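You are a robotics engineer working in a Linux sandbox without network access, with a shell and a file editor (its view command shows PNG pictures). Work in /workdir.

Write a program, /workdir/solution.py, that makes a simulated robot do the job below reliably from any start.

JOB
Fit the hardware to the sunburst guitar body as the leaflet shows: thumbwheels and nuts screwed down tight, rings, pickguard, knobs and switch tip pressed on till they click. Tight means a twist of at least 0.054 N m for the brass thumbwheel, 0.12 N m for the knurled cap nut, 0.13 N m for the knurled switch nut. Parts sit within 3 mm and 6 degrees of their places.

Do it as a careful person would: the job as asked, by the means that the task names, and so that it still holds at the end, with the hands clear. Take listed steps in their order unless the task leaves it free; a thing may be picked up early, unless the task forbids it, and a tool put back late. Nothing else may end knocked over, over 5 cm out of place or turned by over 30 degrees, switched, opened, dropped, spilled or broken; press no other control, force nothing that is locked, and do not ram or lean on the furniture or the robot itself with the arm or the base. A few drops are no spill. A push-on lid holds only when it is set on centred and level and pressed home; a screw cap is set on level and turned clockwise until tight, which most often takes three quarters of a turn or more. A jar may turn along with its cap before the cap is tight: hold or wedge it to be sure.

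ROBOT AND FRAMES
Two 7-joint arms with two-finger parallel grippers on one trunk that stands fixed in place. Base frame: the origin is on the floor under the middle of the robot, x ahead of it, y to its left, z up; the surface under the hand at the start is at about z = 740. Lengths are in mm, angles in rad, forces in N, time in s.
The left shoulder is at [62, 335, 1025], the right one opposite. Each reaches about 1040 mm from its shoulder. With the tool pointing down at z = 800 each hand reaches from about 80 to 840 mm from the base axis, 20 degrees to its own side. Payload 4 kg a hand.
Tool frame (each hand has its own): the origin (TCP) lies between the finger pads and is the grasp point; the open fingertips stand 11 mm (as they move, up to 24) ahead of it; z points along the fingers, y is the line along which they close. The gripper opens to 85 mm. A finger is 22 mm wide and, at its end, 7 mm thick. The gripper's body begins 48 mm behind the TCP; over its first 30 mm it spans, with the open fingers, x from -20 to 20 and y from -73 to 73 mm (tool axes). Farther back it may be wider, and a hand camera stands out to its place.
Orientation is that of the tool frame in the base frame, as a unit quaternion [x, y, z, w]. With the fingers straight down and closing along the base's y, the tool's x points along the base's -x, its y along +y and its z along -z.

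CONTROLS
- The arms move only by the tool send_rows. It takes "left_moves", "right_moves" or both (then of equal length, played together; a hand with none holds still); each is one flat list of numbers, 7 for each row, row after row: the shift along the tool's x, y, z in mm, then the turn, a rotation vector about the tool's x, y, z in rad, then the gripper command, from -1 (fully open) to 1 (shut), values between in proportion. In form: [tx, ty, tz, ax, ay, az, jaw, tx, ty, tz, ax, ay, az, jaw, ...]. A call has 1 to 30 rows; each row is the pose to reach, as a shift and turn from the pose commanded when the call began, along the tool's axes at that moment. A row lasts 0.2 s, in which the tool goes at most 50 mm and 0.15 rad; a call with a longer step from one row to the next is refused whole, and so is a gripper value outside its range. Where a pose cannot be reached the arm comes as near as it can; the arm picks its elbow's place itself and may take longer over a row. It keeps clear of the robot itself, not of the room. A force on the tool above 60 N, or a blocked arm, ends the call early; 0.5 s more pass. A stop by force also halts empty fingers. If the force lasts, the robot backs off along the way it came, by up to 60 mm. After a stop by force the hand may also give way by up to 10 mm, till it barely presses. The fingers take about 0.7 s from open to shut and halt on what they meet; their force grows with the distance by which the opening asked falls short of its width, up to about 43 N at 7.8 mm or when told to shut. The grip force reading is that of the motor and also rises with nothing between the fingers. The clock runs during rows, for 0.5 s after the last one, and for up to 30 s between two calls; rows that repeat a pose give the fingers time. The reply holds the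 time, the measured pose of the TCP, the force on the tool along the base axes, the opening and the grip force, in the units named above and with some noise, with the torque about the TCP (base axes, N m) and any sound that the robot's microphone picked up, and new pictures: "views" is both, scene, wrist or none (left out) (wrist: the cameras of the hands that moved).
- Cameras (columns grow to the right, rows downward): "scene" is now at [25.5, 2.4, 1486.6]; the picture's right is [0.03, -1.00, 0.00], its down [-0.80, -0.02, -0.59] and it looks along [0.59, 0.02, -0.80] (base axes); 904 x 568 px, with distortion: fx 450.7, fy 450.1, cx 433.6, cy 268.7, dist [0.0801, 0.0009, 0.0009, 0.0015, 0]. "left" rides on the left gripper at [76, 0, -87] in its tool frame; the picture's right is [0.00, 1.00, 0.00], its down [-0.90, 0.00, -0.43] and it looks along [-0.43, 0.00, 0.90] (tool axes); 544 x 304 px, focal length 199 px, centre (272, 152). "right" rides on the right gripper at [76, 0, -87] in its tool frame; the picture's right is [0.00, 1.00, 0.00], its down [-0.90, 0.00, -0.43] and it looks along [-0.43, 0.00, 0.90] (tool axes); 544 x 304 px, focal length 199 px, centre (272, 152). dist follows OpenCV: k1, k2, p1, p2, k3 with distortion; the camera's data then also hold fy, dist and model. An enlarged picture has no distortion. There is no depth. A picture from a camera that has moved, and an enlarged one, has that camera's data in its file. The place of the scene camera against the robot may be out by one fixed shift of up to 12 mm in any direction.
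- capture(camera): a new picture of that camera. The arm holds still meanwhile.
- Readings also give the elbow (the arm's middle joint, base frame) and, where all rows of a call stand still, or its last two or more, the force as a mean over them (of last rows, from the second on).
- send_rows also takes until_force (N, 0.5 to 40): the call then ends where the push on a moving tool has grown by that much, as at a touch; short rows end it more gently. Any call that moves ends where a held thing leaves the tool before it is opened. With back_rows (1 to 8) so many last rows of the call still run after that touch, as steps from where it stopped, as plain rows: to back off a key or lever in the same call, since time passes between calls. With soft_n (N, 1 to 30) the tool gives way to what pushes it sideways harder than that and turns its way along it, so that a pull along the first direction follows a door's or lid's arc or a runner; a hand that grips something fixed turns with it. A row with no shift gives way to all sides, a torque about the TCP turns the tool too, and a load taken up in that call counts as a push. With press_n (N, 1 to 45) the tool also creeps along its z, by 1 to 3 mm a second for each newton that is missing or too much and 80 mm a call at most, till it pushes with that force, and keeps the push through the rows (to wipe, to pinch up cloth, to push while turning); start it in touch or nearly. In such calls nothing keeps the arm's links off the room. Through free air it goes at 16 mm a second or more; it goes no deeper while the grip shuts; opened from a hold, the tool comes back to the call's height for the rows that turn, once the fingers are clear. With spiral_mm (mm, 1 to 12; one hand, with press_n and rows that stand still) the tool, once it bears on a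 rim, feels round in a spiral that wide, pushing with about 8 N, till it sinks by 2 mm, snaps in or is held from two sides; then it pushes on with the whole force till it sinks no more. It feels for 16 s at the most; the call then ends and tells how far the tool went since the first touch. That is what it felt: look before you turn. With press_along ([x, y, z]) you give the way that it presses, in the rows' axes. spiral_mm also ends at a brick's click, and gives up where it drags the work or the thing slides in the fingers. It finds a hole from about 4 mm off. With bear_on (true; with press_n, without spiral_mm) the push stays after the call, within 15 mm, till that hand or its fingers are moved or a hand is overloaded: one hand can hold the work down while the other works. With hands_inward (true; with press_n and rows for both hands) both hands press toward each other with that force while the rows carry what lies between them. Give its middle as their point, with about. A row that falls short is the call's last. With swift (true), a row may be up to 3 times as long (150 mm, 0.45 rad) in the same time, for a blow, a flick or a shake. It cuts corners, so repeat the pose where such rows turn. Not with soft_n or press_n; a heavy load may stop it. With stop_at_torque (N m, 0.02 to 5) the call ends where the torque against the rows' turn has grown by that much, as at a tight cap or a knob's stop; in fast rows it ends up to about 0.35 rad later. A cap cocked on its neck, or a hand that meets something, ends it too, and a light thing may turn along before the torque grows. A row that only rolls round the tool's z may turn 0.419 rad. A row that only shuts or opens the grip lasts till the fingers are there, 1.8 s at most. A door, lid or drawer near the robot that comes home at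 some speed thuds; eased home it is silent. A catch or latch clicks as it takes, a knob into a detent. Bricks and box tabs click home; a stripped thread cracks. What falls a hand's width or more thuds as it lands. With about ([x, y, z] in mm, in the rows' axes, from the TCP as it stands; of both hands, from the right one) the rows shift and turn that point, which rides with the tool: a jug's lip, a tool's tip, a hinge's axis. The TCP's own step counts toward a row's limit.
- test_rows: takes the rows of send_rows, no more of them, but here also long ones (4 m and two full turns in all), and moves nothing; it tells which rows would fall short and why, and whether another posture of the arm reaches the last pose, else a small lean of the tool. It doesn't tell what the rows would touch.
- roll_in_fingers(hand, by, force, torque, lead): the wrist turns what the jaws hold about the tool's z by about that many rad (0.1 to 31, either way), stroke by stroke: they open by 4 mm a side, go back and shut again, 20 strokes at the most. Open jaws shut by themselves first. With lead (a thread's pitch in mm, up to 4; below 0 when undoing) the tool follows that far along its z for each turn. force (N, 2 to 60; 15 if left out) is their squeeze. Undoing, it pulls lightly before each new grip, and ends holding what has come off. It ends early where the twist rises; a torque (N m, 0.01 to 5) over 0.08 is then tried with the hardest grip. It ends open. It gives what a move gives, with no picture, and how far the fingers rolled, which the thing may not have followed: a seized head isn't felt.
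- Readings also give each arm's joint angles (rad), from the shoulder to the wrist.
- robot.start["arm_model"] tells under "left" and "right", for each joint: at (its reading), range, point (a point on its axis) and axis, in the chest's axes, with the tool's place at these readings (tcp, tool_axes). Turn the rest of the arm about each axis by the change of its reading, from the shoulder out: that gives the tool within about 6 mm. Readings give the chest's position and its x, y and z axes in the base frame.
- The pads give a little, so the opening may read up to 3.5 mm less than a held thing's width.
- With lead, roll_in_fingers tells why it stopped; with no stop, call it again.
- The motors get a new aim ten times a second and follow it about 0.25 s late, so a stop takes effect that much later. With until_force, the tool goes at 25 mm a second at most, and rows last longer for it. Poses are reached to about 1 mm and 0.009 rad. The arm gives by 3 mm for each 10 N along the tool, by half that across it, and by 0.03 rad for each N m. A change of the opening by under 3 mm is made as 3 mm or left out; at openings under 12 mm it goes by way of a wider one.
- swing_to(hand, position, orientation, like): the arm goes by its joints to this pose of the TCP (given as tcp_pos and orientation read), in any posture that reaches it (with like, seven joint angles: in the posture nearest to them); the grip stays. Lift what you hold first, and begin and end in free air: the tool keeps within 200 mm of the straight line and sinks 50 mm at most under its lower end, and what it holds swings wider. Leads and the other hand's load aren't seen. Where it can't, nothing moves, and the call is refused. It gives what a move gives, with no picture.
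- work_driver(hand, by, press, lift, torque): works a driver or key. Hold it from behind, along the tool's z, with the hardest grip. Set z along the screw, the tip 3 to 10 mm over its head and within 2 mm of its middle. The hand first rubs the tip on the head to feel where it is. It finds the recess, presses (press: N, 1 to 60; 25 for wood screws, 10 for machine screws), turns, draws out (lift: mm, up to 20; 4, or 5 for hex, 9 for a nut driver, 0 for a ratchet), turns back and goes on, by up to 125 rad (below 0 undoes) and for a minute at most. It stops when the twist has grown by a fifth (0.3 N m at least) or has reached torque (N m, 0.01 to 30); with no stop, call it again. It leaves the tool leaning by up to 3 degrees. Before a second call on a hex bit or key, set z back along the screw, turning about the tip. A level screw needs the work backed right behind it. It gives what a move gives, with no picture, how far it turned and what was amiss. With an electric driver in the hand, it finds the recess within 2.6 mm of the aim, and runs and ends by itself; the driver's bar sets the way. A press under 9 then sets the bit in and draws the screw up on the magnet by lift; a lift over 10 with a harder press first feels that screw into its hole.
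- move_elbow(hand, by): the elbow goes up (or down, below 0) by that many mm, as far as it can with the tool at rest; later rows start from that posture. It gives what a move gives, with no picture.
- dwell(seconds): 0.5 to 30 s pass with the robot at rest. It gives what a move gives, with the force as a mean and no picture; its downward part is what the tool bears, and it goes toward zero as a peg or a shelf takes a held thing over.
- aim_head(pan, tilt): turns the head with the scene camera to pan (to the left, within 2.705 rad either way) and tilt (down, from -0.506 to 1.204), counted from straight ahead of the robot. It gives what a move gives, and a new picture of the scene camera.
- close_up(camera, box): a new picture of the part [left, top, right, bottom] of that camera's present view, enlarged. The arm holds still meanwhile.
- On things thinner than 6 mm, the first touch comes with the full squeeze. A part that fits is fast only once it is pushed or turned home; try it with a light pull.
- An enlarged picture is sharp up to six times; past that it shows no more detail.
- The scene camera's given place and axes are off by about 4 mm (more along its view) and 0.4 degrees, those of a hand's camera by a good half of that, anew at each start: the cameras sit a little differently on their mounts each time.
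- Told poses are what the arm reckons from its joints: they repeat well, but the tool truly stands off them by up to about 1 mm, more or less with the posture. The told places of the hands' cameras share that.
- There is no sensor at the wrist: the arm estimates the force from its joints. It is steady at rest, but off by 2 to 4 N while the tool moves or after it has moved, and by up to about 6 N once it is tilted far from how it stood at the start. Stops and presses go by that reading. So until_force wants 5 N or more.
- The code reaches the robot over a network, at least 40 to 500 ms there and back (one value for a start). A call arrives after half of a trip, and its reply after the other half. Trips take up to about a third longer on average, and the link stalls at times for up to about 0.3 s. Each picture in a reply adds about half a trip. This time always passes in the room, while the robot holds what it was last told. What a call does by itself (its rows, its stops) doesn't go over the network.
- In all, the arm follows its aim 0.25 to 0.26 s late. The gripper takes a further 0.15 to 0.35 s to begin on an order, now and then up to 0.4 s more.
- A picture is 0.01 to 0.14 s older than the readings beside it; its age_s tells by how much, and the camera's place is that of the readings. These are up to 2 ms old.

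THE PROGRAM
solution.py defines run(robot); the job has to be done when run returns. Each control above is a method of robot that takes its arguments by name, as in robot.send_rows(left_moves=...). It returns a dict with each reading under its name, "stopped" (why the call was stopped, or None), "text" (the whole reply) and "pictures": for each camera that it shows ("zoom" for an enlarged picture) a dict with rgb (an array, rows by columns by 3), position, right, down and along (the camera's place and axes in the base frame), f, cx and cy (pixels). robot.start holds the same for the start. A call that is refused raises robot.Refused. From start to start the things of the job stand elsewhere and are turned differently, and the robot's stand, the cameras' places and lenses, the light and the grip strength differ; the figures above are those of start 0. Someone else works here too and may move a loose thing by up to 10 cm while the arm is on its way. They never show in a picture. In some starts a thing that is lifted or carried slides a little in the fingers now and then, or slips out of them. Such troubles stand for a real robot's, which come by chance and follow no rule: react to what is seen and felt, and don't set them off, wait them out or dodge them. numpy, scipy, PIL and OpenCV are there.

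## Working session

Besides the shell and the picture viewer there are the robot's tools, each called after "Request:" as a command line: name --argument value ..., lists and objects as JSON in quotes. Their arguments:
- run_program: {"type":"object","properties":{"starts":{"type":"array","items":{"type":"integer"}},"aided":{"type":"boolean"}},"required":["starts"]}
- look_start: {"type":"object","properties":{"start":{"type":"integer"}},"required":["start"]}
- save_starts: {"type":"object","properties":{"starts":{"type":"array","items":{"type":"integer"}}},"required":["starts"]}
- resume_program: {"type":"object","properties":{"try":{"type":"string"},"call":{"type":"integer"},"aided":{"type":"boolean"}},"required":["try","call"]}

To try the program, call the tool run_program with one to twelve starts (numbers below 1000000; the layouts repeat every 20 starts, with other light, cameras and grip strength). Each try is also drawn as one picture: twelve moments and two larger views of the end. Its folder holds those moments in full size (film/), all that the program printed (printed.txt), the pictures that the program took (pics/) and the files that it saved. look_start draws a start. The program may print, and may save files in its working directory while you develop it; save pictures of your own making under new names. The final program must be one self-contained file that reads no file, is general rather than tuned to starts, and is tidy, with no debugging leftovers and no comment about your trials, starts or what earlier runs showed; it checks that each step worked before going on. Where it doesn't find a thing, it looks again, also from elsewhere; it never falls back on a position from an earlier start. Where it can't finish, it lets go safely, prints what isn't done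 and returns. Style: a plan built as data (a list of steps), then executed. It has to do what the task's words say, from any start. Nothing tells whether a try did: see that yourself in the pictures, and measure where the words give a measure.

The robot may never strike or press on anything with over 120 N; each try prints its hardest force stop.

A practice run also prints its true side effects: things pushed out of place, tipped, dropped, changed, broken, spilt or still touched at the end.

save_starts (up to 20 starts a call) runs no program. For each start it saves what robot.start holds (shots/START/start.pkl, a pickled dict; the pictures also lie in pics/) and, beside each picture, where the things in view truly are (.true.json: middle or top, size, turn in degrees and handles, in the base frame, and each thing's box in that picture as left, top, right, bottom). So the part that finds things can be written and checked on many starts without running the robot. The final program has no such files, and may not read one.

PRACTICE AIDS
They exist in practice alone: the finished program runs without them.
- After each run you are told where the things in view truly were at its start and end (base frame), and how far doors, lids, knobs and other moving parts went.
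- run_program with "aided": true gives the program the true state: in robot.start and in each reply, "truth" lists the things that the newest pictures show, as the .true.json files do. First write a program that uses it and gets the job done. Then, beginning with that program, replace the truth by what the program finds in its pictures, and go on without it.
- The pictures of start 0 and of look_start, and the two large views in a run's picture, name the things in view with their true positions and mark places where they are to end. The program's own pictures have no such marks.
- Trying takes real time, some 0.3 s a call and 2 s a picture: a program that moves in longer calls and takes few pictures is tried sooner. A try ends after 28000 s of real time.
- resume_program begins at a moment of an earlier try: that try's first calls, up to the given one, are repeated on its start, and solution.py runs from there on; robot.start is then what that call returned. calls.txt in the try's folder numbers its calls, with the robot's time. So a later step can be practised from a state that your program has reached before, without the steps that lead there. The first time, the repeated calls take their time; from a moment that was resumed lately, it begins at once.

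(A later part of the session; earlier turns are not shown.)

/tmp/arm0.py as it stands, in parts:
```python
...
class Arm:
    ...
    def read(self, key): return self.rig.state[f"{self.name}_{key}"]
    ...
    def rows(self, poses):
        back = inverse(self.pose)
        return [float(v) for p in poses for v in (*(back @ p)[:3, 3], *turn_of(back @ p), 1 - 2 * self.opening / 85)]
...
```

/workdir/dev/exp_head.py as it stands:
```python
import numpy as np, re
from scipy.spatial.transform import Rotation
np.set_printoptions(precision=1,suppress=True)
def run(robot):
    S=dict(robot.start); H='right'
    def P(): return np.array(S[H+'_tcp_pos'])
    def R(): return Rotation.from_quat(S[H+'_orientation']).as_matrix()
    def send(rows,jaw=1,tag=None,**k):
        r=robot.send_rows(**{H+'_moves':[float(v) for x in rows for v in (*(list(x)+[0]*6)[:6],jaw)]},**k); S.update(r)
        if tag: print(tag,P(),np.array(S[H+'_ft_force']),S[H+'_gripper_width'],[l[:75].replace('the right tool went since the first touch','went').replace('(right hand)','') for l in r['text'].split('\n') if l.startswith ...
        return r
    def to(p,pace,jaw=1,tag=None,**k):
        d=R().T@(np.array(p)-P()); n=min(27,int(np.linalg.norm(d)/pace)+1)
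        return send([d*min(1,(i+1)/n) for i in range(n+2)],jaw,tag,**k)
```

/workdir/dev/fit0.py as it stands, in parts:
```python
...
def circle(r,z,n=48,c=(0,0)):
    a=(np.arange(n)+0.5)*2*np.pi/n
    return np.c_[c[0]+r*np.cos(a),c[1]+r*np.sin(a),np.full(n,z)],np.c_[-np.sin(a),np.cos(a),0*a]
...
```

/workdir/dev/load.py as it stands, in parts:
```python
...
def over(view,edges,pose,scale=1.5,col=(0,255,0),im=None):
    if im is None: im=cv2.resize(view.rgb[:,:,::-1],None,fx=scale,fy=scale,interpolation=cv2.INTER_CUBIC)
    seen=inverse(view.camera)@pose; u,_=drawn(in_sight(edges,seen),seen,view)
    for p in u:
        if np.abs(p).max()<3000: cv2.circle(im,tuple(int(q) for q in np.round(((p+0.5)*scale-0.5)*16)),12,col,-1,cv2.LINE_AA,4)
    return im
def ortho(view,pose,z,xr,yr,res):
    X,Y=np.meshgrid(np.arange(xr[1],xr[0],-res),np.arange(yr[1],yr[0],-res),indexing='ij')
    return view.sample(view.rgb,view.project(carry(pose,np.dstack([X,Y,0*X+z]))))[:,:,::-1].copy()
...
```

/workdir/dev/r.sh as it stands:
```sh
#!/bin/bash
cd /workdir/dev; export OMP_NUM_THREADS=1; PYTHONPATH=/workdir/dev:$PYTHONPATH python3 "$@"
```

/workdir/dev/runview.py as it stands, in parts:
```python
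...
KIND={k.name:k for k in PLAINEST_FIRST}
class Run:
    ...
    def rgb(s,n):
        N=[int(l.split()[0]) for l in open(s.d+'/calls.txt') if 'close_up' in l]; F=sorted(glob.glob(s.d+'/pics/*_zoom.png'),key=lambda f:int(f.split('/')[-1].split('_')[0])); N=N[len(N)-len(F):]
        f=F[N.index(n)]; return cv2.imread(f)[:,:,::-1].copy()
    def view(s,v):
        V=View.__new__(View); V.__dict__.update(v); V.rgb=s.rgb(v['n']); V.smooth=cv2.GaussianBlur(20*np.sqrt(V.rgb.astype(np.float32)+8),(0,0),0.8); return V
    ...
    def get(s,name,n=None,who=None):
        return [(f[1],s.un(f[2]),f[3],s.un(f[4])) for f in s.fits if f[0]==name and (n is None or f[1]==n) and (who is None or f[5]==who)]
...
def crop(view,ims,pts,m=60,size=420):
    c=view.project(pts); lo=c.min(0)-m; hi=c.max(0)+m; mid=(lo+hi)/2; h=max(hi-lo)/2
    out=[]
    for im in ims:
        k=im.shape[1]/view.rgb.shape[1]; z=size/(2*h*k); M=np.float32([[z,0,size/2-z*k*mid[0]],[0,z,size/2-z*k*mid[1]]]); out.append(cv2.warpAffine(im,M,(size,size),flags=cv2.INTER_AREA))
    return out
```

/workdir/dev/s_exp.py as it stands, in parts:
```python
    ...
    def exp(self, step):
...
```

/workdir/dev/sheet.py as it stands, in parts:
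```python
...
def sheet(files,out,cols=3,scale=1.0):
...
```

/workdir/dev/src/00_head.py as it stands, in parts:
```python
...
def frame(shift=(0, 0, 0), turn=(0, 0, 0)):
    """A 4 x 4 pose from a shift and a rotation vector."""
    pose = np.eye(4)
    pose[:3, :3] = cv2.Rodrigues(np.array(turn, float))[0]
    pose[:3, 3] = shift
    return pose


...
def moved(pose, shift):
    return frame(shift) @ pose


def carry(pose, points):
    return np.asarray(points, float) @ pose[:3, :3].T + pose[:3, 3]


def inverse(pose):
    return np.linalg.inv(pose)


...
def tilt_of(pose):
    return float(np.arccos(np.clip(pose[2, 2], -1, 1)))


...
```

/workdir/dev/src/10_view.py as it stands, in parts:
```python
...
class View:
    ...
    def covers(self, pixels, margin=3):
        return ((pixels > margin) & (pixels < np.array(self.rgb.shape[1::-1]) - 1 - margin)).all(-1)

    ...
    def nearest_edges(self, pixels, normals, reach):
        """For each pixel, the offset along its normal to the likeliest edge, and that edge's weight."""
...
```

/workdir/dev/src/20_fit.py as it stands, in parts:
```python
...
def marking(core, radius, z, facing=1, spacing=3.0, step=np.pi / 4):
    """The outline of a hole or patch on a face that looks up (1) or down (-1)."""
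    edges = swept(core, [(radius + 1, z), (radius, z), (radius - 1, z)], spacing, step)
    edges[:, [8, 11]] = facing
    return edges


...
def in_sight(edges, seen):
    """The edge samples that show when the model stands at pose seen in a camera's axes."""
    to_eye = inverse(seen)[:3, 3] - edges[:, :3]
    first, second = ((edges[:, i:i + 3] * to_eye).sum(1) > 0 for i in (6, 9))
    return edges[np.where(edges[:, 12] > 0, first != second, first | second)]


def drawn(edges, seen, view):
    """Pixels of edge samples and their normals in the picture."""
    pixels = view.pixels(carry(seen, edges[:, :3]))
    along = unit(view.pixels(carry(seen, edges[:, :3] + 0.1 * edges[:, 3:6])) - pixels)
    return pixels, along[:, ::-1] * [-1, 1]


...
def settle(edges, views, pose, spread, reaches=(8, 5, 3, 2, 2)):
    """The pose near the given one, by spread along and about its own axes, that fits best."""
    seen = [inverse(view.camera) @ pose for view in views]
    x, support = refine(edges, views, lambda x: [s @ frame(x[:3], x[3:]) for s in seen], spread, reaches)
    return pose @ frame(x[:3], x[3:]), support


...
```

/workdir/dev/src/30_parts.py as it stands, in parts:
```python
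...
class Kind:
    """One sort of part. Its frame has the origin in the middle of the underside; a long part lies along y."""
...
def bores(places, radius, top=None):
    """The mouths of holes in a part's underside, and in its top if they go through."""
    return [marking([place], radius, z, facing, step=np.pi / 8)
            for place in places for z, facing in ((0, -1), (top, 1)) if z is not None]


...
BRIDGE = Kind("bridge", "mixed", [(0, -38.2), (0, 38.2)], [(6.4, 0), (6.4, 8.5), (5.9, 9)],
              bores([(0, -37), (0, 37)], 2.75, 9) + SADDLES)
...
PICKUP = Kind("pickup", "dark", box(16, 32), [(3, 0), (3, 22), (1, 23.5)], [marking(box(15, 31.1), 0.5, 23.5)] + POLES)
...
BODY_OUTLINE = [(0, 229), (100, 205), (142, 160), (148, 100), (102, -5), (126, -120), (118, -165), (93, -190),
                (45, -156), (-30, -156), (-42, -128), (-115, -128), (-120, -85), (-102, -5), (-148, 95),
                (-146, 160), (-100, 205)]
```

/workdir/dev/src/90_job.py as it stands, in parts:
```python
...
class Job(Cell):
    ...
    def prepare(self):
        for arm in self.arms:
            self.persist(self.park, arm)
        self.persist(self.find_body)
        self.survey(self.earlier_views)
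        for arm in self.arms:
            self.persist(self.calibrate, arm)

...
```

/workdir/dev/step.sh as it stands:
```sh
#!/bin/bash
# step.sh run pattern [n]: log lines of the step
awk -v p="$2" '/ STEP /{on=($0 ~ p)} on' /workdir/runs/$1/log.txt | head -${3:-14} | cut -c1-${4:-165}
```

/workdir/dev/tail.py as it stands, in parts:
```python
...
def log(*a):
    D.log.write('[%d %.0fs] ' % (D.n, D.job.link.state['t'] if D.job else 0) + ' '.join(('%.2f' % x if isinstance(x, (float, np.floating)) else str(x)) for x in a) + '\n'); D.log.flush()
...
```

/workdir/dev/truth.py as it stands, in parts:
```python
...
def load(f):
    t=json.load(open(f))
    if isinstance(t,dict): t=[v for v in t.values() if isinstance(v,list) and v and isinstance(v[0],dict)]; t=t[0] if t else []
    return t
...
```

View /tmp/s.png

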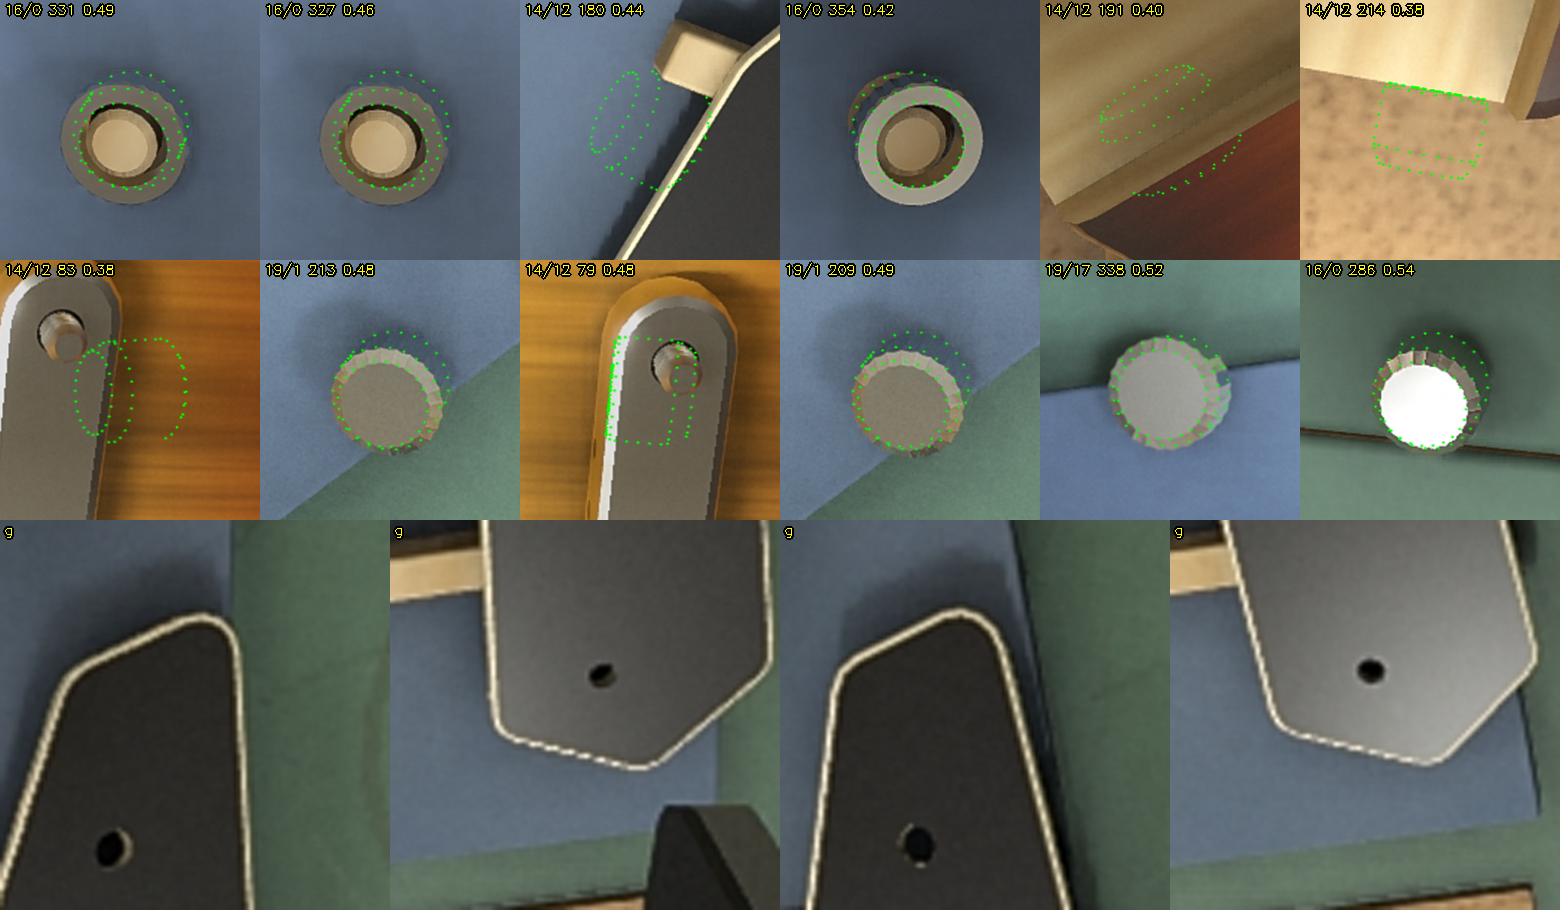

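```bash
cd /workdir; cat > /tmp/a.py <<'E'
from runview import *
S=pickle.load(open('locset.pkl','rb'))
def scores(K,views,pose):
    out=[];al=[]
    for v in views:
        seen=inverse(v.camera)@pose; sh=in_sight(K.edges,seen); px,n=drawn(sh,seen,v); ins=v.covers(px); px,n=px[ins],n[ins]
        if len(px)<10: return 0,0,0
        off,w=v.nearest_edges(px,n,2); s=w*np.exp(-(off/1.5)**2); al.append(s)
        th=np.arange(6)*np.pi/6; W=(n@np.array([np.cos(th),np.sin(th)]))**6+1e-3
        out.append(s@W/W.sum(0))
    out=np.array(out)
    return np.concatenate(al).mean(),out.min(1).mean(),1/np.mean(1/(out+0.02))
runs={}
for o in S:
    if o['run'] not in runs: runs={o['run']:Run(o['run'])}
    R=runs[o['run']]; f=R.fits[o['i']]
    o['s']=scores(KIND[o['kind']],[R.view(v) for v in f[2][1]],np.array(f[4][0]))
    o['ok']=o['err'] is not None and o['err']<4 and not (o['run']=='014_start12' and o['n'] in (79,83,225))
    if o['kind']=='switch tip': o['ok']=(o['run'],o['n']) in (('019_start5',839),('019_start3',874),('019_start3',878),('019_start3',905),('019_start3',932),('019_start19',797),('019_start19',801),('019_start3',980)) or int(o['run'][:3])<19
pickle.dump(S,open('locset.pkl','wb'))
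for k in KIND:
    for ok in (True,False):
        A=np.array([o['s'] for o in S if o['kind']==k and o['ok']==ok])
        if len(A): print('%-14s'%k,ok,'%3d'%len(A),*[np.percentile(A[:,j],[0,10,50] if ok else [50,90,100]).round(2) for j in range(3)])
E
dev/r.sh /tmp/a.py
```

```text
pickguard      True  69 [0.62 0.71 0.85] [0.57 0.65 0.77] [0.64 0.71 0.85]
pickguard      False  27 [0.84 0.86 0.87] [0.76 0.78 0.79] [0.84 0.86 0.88]
pickup ring    True  31 [0.73 0.79 0.86] [0.64 0.66 0.79] [0.73 0.78 0.86]
pickup         True  61 [0.36 0.37 0.63] [0.25 0.27 0.55] [0.34 0.36 0.64]
pickup         False   3 [0.25 0.51 0.58] [0.16 0.44 0.51] [0.21 0.49 0.57]
tailpiece      True  34 [0.53 0.62 0.72] [0.47 0.52 0.69] [0.5  0.63 0.77]
bridge         True  34 [0.67 0.71 0.74] [0.63 0.67 0.7 ] [0.7  0.74 0.76]
switch washer  True  29 [0.44 0.69 0.82] [0.21 0.56 0.76] [0.35 0.69 0.83]
switch washer  False  30 [0.58 0.65 0.66] [0.08 0.13 0.17] [0.28 0.34 0.41]
gold knob      True  10 [0.64 0.64 0.67] [0.56 0.58 0.62] [0.65 0.65 0.68]
black knob     True  20 [0.59 0.61 0.71] [0.5  0.52 0.67] [0.59 0.61 0.73]
thumbwheel     True  41 [0.52 0.65 0.7 ] [0.45 0.57 0.66] [0.44 0.66 0.72]
switch nut     True   5 [0.66 0.67 0.7 ] [0.59 0.62 0.65] [0.68 0.69 0.72]
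cap nut        True  45 [0.43 0.49 0.6 ] [0.35 0.43 0.52] [0.35 0.49 0.6 ]
cap nut        False  25 [0.38 0.48 0.53] [0.21 0.32 0.33] [0.3  0.44 0.47]
switch tip     True  12 [0.42 0.53 0.58] [0.35 0.45 0.53] [0.4  0.46 0.61]
switch tip     False  42 [0.47 0.54 0.55] [0.43 0.48 0.51] [0.49 0.55 0.56]
```

```bash
cd /workdir; cat > /tmp/b.py <<'E'
from runview import *
S=[o for o in pickle.load(open('locset.pkl','rb')) if o['kind']=='pickguard' and o['truth']]
lv=[o for o in S if o['truth']['tilt']==0][:24]; seen=set(); tl=[o for o in S if o['truth']['tilt']>0 and o['run'] not in seen and not seen.add(o['run'])]
core=[(16.8, -48.6), (16.7, 67.7), (3.1, 65), (-13.65, 33.7), (-21.25, -50.2),(-1.8, -61.15)]
D=[]
for o in lv+tl:
    R=Run(o['run']); f=R.fits[o['i']]; D.append((o,[R.view(v) for v in f[2][1]],np.array(f[4][0])))
for ro,ri in ((5,None),(5,3.8),(5.3,4.0),(5.5,4.2)):
    K=Kind("g","dark",core,[(ro,0),(ro,3)],2*bores([(3,46),(-7,-46)],2.3,3)+([marking(core,ri,3,spacing=2.5)] if ri else []),turns=1); rows=[]
    for o,V,p in D:
        flat=frame((*p[:2,3],755.3),(0,0,np.arctan2(p[1,0],p[0,0])))
        a=max((settle(K.edges,V,moved(flat,(dx,0,0)),[1,1,.3,.004,.004,.05]) for dx in (-1,0,1)),key=lambda f:f[1])
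        b=max((settle(K.edges,V,q@frame(turn=(0,r,0)),[1,1,1,.12,.12,.05]) for q in (flat,p) for r in (-.1,0,.1)),key=lambda f:f[1])
        rows.append((a[1],b[1],np.degrees(tilt_of(b[0])),a[0][2,3]))
    A=np.array(rows); n=len(lv); print(ro,ri,'flat',A[:n,0].mean().round(2),'z',A[:n,3].mean().round(1),A[:n,3].std().round(2),'gain',np.sort(A[:n,1]-A[:n,0]).round(2)[-8:],'tilt',np.sort(A[:n,2]).round(0)[-8:],'| tilted',[(o['truth']['tilt'],round(r[2]),round(r[1]-r[0],2)) for o,r in zip(tl,A[n:])])
E
dev/r.sh /tmp/b.py
```

```text
5 None flat 0.68 z 755.2 0.17 gain [0.1  0.3  0.3  0.31 0.31 0.34 0.34 0.35] tilt [6. 6. 6. 6. 6. 7. 8. 9.] | tilted [(14, 20, np.float64(0.1)), (24, 26, np.float64(0.34)), (15, 19, np.float64(0.23)), (11, 16, np.float64(0.21)), (10, 15, np.float64(0.25)), (13, 17, np.float64(0.27))]
5 3.8 flat 0.65 z 755.4 0.34 gain [0.11 0.28 0.29 0.3  0.31 0.32 0.33 0.35] tilt [3. 3. 3. 3. 3. 4. 4. 4.] | tilted [(14, 17, np.float64(0.15)), (24, 25, np.float64(0.27)), (15, 16, np.float64(0.17)), (11, 10, np.float64(0.13)), (10, 9, np.float64(0.17)), (13, 14, np.float64(0.18))]
5.3 4.0 flat 0.71 z 755.6 0.38 gain [0.04 0.32 0.32 0.32 0.33 0.34 0.35 0.36] tilt [1. 2. 2. 2. 2. 2. 2. 3.] | tilted [(14, 15, np.float64(0.15)), (24, 26, np.float64(0.27)), (15, 14, np.float64(0.16)), (11, 10, np.float64(0.18)), (10, 10, np.float64(0.21)), (13, 12, np.float64(0.21))]
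5.5 4.2 flat 0.73 z 755.5 0.33 gain [0.03 0.3  0.3  0.32 0.34 0.34 0.36 0.37] tilt [1. 1. 1. 1. 1. 1. 1. 2.] | tilted [(14, 18, np.float64(0.15)), (24, 26, np.float64(0.29)), (15, 15, np.float64(0.16)), (11, 11, np.float64(0.16)), (10, 11, np.float64(0.22)), (13, 13, np.float64(0.2))]
```

```bash
cd /workdir; dev/step.sh 019_start6 "STEP pickup .0" 32 150 | grep -v "insert\|refit\|inspect\|until7"; dev/step.sh 019_start17 "STEP bridge" 30 150; cat > /tmp/a.py <<'E'
from runview import *
ims=[]
def add(name,n,K,m,k=0):
    R=Run(name); _,a,_,r=[f for f in R.get('locate',n) if f[1][0] is K][0]; v=a[1][k]
    ims.append((f'{name[4:]} {n}',crop(v,[over(v,K.edges[::2],r[0],1.5)],carry(r[0],K.shell),m,390)[0]))
import re
for name,pat,K in (('019_start6','STEP pickup (0',PICKUP),('019_start17','STEP bridge',BRIDGE)):
    L=open(f'/workdir/runs/{name}/log.txt').read().split('\n'); i=[j for j,l in enumerate(L) if 'TROUBLE' in l and K.name in l][0]
    n=[int(l[1:].split()[0]) for l in L[:i] if 'locate '+K.name in l][-1]; add(name,n,K,70)
add('019_start15',399,PICKUP,50,0); add('019_start15',399,PICKUP,50,3)
sheet(ims,'/tmp/s.png',4,1)
E
dev/r.sh /tmp/a.py
```

```text
[320 1019s] STEP pickup (0, 46.9) real 1861
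[328 1034s]    locate pickup [410.5 307.5 748.7] t0 off [ 1. -1.  1.] sup 0.77 3s
[328 1034s]    plan direct left cost 0.02 w 38/4 tips [ 0.  0. 11.] pitch 0 pick tilt 0 2s
[331 1044s]    pick shift [-0.59  0.43 -0.23] turn [ 0.1 -0.   0.1] sup 0.74
[353 1085s] STEP pickup (0, -46.9) real 1965
[360 1098s]    locate pickup [496.5 168.3 746.3] t10 off [-5. -2.  6.] sup 0.75 5s
[360 1098s]    plan direct left cost 0.37 w 38/4 tips [-0.   0.  13.1] pitch 0 pick tilt 10 1s
[363 1107s]    pick shift [-0.57  0.33 -0.07] turn [ 0.   0.1 -0.2] sup 0.81
[365 1111s]     l until8 [496.1 158.2 805.9] F [-0.2, 0.4, 1.3] w 47.40 el 1327 ['stop 4 : the force on the tool changed by as much as was ask']
[365 1111s] !! TROUBLE the fingers met something over the pickup
[373 1127s]    locate pickup [496.9 168.8 747.2] t11 off [0. 0. 1.] sup 0.72 4s
[373 1127s]    plan direct right cost 0.41 w 38/4 tips [-0.   0.  13.1] pitch 0 pick tilt 11 1s
[377 1142s]    pick shift [-0.11  0.21 -0.39] turn [ 0.3  0.1 -0.1] sup 0.72
[379 1146s]     r until8 [496.7 158.1 806.6] F [1.2, -0.5, 1.5] w 47.40 el 1253 ['stop 5 : the force on the tool changed by as much as was ask']
[379 1146s] !! TROUBLE the fingers met something over the pickup
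[386 1162s]    locate pickup [496.8 168.7 747.2] t11 off [-0. -0.  0.] sup 0.70 9s
[386 1162s]    plan direct left cost 0.42 w 38/4 tips [ -0.  -20.   13.1] pitch 0 pick tilt 11 1s
[389 1170s]    pick shift [-0.07 -0.28 -0.19] turn [ 0.   0.1 -0.3] sup 0.76
[191 553s] STEP bridge (0, 101) real 1076
[198 563s]    locate bridge [ 688.7 -371.1  739.9] t0 off [ 4.  2. -0.] sup 0.74 4s
[198 563s]    plan direct right cost 0.89 w 5/4 tips [ 0.  -0.   9.7] pitch 0 pick tilt 0 8s
[201 576s]    pick shift [ 0.01 -0.05  0.06] turn [0.  0.  0.1] sup 0.77
[207 589s]     r  [ 649.8 -161.9  882.9] F [-0.7, 0.7, 2.2] w 0.00 el 1294 ['stop 7 : the held thing left the tool; the commanded pose is']
[207 589s] !! TROUBLE the bridge slipped from the fingers
[212 595s]    spot_parts bridg[  3 -76] 5s
[217 610s]    locate bridge [ 664.4 -230.7  785. ] t0 off [ 9. -6.  0.] sup 0.74 8s
[217 610s]    plan direct right cost 0.13 w 13/4 tips [ 0.  -0.   2.3] pitch 0 pick tilt 0 2s
[220 621s]    pick shift [ 0.12 -0.46  0.09] turn [ 0.1 -0.   0.2] sup 0.76
[226 633s]     r  [ 640.6 -109.7  891.3] F [0.6, 0.0, 3.9] w 0.00 el 1292 ['stop 4 : the held thing left the tool; the commanded pose is']
[226 633s] !! TROUBLE the bridge slipped from the fingers
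[231 640s]    spot_parts bridg[ -9 -15] 3s
[236 652s]    locate bridge [ 652.5 -169.4  785.2] t0 off [ 9. -5.  0.] sup 0.75 6s
[236 652s]    plan direct right cost 0.13 w 13/4 tips [ 0.  -0.   2.3] pitch 0 pick tilt 0 1s
[239 663s]    pick shift [ 0.29 -0.45  0.02] turn [ 0.  -0.   0.2] sup 0.77
[248 677s]    insert shift [0.2  0.1  0.06] turn [-0. -0.  0.] sup 0.69
[249 677s]    refit_held d [-0.22 -0.89  0.  ] turn [-0.  -0.   0.1] sup 0.71 0s
[254 688s]     r until7 [653.6 -48.6 820.1] F [-0.6, -0.3, 2.7] w 12.90 el 1236 
[261 697s]    inspect shift [ 0.45 -0.02 -0.17] turn [-0.2 -0.1 -0.5] sup 0.72
```

View /tmp/s.png

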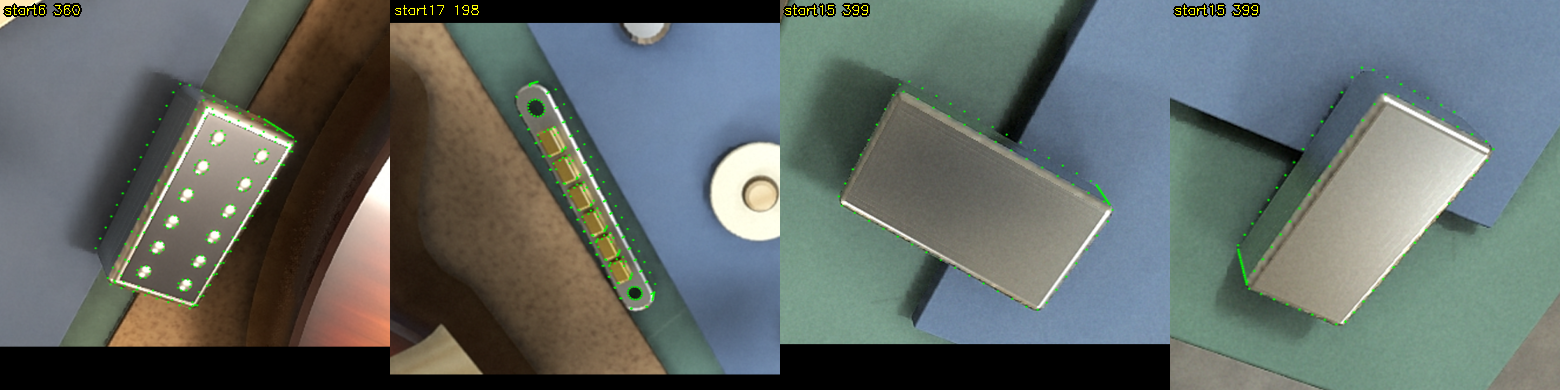

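```bash
cd /workdir; cat > /tmp/a.py <<'E'
from runview import *
R=Run('019_start3'); _,a,_,r=R.get('search',None,'find_body')[0]; V=a[1]; P=r[0]; print(P[:3,3],[v.rgb.shape for v in V])
xr,yr,res=(-190,190),(-230,280),0.35
ims=[ortho(v,P,45,xr,yr,res) for v in V]
X,Y=np.meshgrid(np.arange(xr[1],xr[0],-res),np.arange(yr[1],yr[0],-res),indexing='ij')
im=np.where((Y>0)[...,None],ims[0],ims[1]).copy()
im=np.clip(255*(im/255.)**0.7,0,255).astype(np.uint8)
pt=lambda p:(int((yr[1]-p[1])/res),int((xr[1]-p[0])/res))
for x in range(-180,181,20):
    for y in range(-220,281,20): cv2.circle(im,pt((x,y)),1,(255,255,0),-1)
for x in range(-180,181,20): cv2.putText(im,str(x),(2,pt((x,0))[1]+4),0,.4,(255,255,0))
for y in range(-220,281,20): cv2.putText(im,str(y),(pt((0,y))[0]-12,12),0,.4,(255,255,0))
cv2.polylines(im,[np.array([pt(p) for p in BODY_OUTLINE])],True,(0,255,0),1)
cv2.imwrite('/tmp/s.png',im)
E
dev/r.sh /tmp/a.py
```

```text
[453.2    0.2  727.53] [(571, 904, 3), (571, 904, 3)]
```

View /tmp/s.png

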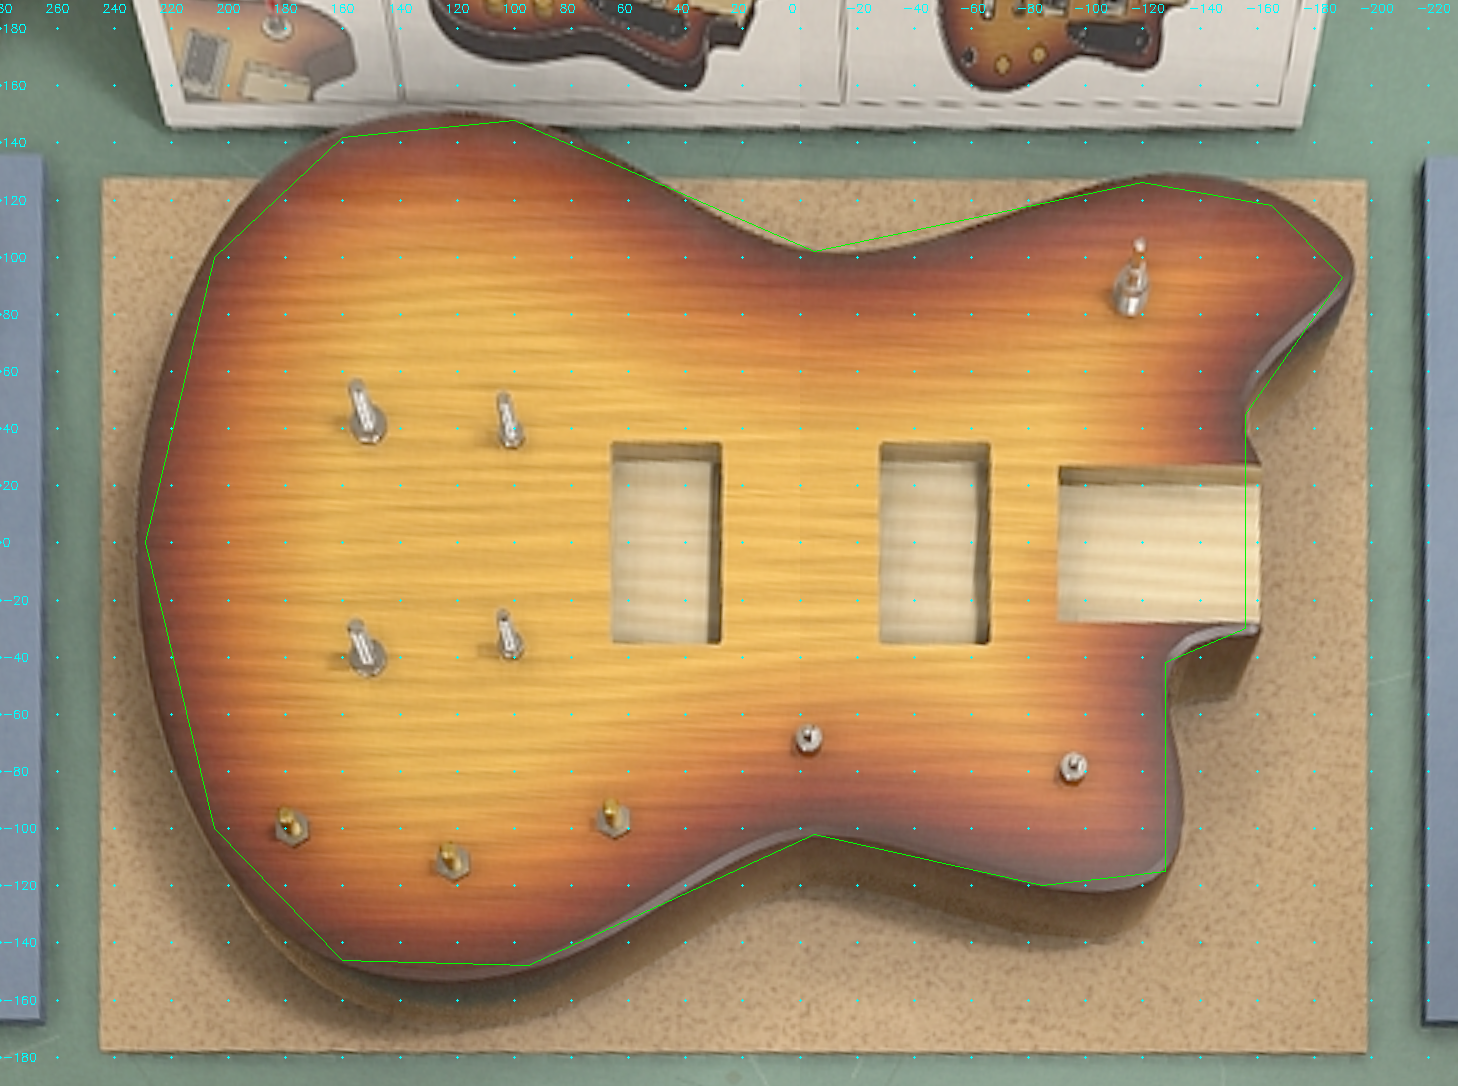

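```bash
cd /workdir; cp -r dev/src /tmp/src_bak_2; cat dev/exp_head.py > solution.py; cat >> solution.py <<'E'
    def see(tag):
        q=robot.capture(camera=H); t=[t for t in q.get('truth') or [] if 'washer' in t['name'] and 'centre' in t]
        print(tag,[(x['centre'],x['tilt']) for x in t]); return np.array(t[0]['centre'],float) if t else None
    to(P()+[0,0,40],8,0); w=see('start'); print(R().round(2))
    def drag(w,d,force,pace,tag,jaw=1):
        to([w[0],w[1],800],8,jaw); send([[0]],jaw); to([w[0],w[1],773],4,jaw); to([w[0],w[1],762],1.2,jaw,'touch',until_force=6)
        v=R().T@np.array(d); n=int(np.linalg.norm(d)/pace)
        send([v*0]*3+[v*(i+1)/n for i in range(n)]+[v],jaw,'drag',press_n=force)
        to(P()+[0,0,45],6,jaw); send([[0]],0); return see(tag)
    w=drag(w,[0,-25,0],6,3,'top 6N')
    w=drag(w,[0,25,0],10,3,'top 10N')
    w=drag(w,[0,-25,0],4,3,'top 4N',0.6)
    x=R()[:,0]; x=x*np.sign(x[1]); x[2]=0
    w=drag(w-x*32,x*28,5,3,'push',0.55)
E
python3 -m py_compile solution.py
```

```text
(no output)
```

Request:
resume_program --try "020_start3" --call 191 --aided true

```text
start 3: the program ran to its end; ended at 433 s after 34 calls; force stops 0; side effects: none; picture: runs/021_start3/film.png
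truly, at the start (base frame, mm): chrome pickup middle [399.0, 412.0, 760.0], turned 77.0 degrees; chrome pickup middle [544.0, 500.0, 752.0], turned 84.0 degrees; saddle bridge middle [337.0, -496.0, 747.0], turned 78.0 degrees; tailpiece bar middle [560.0, -432.0, 751.0], turned 36.0 degrees; switch washer middle [460.0, -275.0, 756.0], turned -90.0 degrees; pickup ring middle [711.0, 323.0, 744.0], turned -91.0 degrees; pickup ring middle [677.0, 450.0, 744.0], turned 162.0 degrees; black pickguard middle [576.0, 372.0, 757.0], turned -90.0 degrees; brass thumbwheel middle [400.0, -320.0, 757.0], turned -90.0 degrees; knurled cap nut middle [456.0, -458.0, 746.0], turned 135.0 degrees; brass thumbwheel middle [400.0, -265.0, 757.0], turned -90.0 degrees; knurled cap nut middle [297.0, -440.0, 746.0], turned -117.0 degrees; gold volume knob middle [311.0, -394.0, 756.0], turned 110.0 degrees; gold volume knob middle [396.0, -374.0, 756.0], turned -85.0 degrees; black tone knob middle [653.0, -279.0, 748.0], turned 97.0 degrees; knurled switch nut middle [460.0, -330.0, 758.0], turned -90.0 degrees
truly, at the end (base frame, mm): chrome pickup middle [399.0, 412.0, 760.0], turned 77.0 degrees; chrome pickup middle [544.0, 500.0, 752.0], turned 84.0 degrees; saddle bridge middle [337.0, -496.0, 747.0], turned 78.0 degrees; tailpiece bar middle [560.0, -432.0, 751.0], turned 36.0 degrees; switch washer middle [326.0, -157.0, 744.0], turned -84.0 degrees; pickup ring middle [711.0, 323.0, 744.0], turned -91.0 degrees; pickup ring middle [677.0, 450.0, 744.0], turned 162.0 degrees; black pickguard middle [575.0, 372.0, 757.0], turned -89.0 degrees; brass thumbwheel middle [400.0, -320.0, 757.0], turned -90.0 degrees; knurled cap nut middle [456.0, -458.0, 746.0], turned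 135.0 degrees; brass thumbwheel middle [400.0, -265.0, 757.0], turned -90.0 degrees; knurled cap nut middle [297.0, -440.0, 746.0], turned -117.0 degrees; gold volume knob middle [311.0, -394.0, 756.0], turned 110.0 degrees; gold volume knob middle [396.0, -374.0, 756.0], turned -85.0 degrees; black tone knob middle [653.0, -279.0, 748.0], turned 97.0 degrees; knurled switch nut middle [460.0, -330.0, 758.0], turned -90.0 degrees
start [([306.0, -159.0, 744.0], 0)]
[[ 0.9  0.5  0. ]
 [ 0.5 -0.9 -0. ]
 [ 0.   0.  -1. ]]
touch [ 306.5 -158.8  768.9] [-1.4 -0.3  0.2] 0.0 ['stopped in row 6 : the force on the tool changed by as much as ']
drag [ 306.4 -182.9  768.8] [-1.7  2.   6.4] 0.0 []
top 6N [([307.0, -175.0, 744.0], 0)]
touch [ 307.5 -174.   769. ] [-0.6  0.1 -0.6] 0.0 ['stopped in row 7 : the force on the tool changed by as much as ']
drag [ 308.2 -151.3  768.9] [-0.7 -5.9 11.5] 0.0 []
top 10N [([308.0, -157.0, 744.0], 0)]
touch [ 308.6 -157.3  769.1] [-1.1 -1.3  0.8] 16.8 ['stopped in row 7 : the force on the tool changed by as much as ']
drag [ 308.1 -182.   769. ] [-1.3 -0.8  3.9] 16.8 []
top 4N [([308.0, -172.0, 744.0], 0)]
touch [ 280.4 -187.8  767.1] [-0.2 -0.8 -0.4] 18.8 ['stopped in row 7 : the force on the tool changed by as much as ']
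drag [ 302.5 -175.2  767.3] [-5.6 -4.7  4.8] 18.8 []
push [([326.0, -157.0, 744.0], 0)]
```

```bash
cd /workdir; cat > /tmp/a.py <<'E'
import re,glob,numpy as np,collections,pickle
D=collections.defaultdict(lambda:[[],[],[]])
for f in glob.glob('/workdir/runs/019_*/log.txt'):
    steps=re.split(r'\] STEP ',open(f).read())[1:]
    for i,s in enumerate(steps):
        if 'could not be fitted' in s: continue
        name=s.split(' (')[0]; I=re.findall(r'inspect shift \[(.*?)\].*sup (\S+)',s); J=re.findall(r'insert shift \[(.*?)\].*sup (\S+)',s)
        if I: D[name][0].append(float(I[0][0].split()[2])); D[name][1].append(float(I[-1][0].split()[2])); D[name][2].append((float(I[-1][1]),float(J[-1][1])))
for k,(a,b,c) in D.items(): print('%-14s n %2d first %5.1f +-%.1f [%4.1f %4.1f]  last %5.1f +-%.1f [%4.1f %4.1f] min sup'%(k,len(a),np.mean(a),np.std(a),min(a),max(a),np.mean(b),np.std(b),min(b),max(b)),np.min(c,0))
for s in (1,5):
    T=pickle.load(open(f'/workdir/runs/019_start{s}/fits.pkl','rb'))[1]; L={}
    for n in sorted(T):
        for t in T[n]:
            if t['centre'][2]>780 and n>700: L[(t['name'],round(t['centre'][0]/30),round(t['centre'][1]/30))]=t['foot_top_z']
    print([(k[0][-9:],v) for k,v in L.items()])
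E
python3 /tmp/a.py
```

```text
thumbwheel     n 24 first   4.6 +-0.5 [ 3.6  5.6]  last  -0.1 +-0.4 [-0.8  0.6] min sup [0.55 0.55]
tailpiece      n 12 first  -0.2 +-0.5 [-1.0  0.6]  last  -0.2 +-0.5 [-1.0  0.6] min sup [0.62 0.65]
bridge         n 12 first   0.3 +-0.6 [-0.9  1.2]  last   0.3 +-0.6 [-0.9  1.2] min sup [0.68 0.63]
cap nut        n 24 first   5.9 +-0.7 [ 4.1  7.4]  last  -0.3 +-0.6 [-2.0  0.6] min sup [0.48 0.51]
pickup         n 23 first  -0.0 +-0.4 [-1.0  1.2]  last  -0.0 +-0.4 [-1.0  1.2] min sup [0.65 0.76]
pickup ring    n 22 first   0.6 +-0.4 [-0.3  1.4]  last  -0.3 +-0.2 [-0.8  0.0] min sup [0.52 0.54]
pickguard      n  6 first   0.7 +-0.4 [ 0.2  1.6]  last  -0.2 +-0.4 [-0.7  0.5] min sup [0.6  0.59]
black knob     n  5 first   1.1 +-0.3 [ 0.6  1.4]  last  -0.3 +-0.4 [-0.9  0.2] min sup [0.57 0.6 ]
gold knob      n 10 first   1.2 +-0.3 [ 0.7  1.5]  last  -0.2 +-0.2 [-0.7  0.1] min sup [0.53 0.72]
switch washer  n  4 first  -0.2 +-0.3 [-0.6  0.2]  last  -0.2 +-0.3 [-0.6  0.2] min sup [0.64 0.49]
switch nut     n  4 first   6.4 +-0.2 [ 6.2  6.8]  last   0.1 +-0.3 [-0.3  0.6] min sup [0.57 0.51]
switch tip     n  2 first   3.5 +-3.0 [ 0.5  6.5]  last  -3.2 +-0.1 [-3.3 -3.1] min sup [0.69 0.62]
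[('me pickup', [774.0, 798.0]), ('me pickup', [774.0, 798.0]), ('le bridge', [792.0, 806.0]), ('piece bar', [787.0, 799.0]), ('ch washer', [785.0, 787.0]), ('ckup ring', [785.0, 793.0]), ('ckup ring', [785.0, 793.0]), ('pickguard', [791.0, 794.0]), ('humbwheel', [788.0, 792.0]), ('d cap nut', [799.0, 811.0]), ('humbwheel', [788.0, 792.0]), ('d cap nut', [799.0, 811.0]), ('lume knob', [787.0, 802.0]), ('lume knob', [787.0, 802.0]), ('tone knob', [787.0, 802.0]), ('witch nut', [804.0, 810.0]), ('witch nut', [867.0, 873.0]), ('witch nut', [868.0, 875.0]), ('witch nut', [787.0, 793.0])]
[('me pickup', [774.0, 798.0]), ('me pickup', [774.0, 798.0]), ('le bridge', [792.0, 806.0]), ('piece bar', [787.0, 799.0]), ('ckup ring', [785.0, 793.0]), ('ckup ring', [785.0, 793.0]), ('pickguard', [791.0, 794.0]), ('humbwheel', [788.0, 792.0]), ('d cap nut', [799.0, 811.0]), ('humbwheel', [788.0, 792.0]), ('d cap nut', [799.0, 811.0]), ('lume knob', [787.0, 802.0]), ('lume knob', [787.0, 802.0]), ('tone knob', [787.0, 802.0]), ('ch washer', [791.0, 835.0]), ('ch washer', [859.0, 867.0]), ('ch washer', [860.0, 867.0]), ('ch washer', [785.0, 787.0]), ('witch nut', [803.0, 809.0]), ('witch nut', [868.0, 874.0]), ('witch nut', [869.0, 875.0]), ('witch nut', [787.0, 793.0])]
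```

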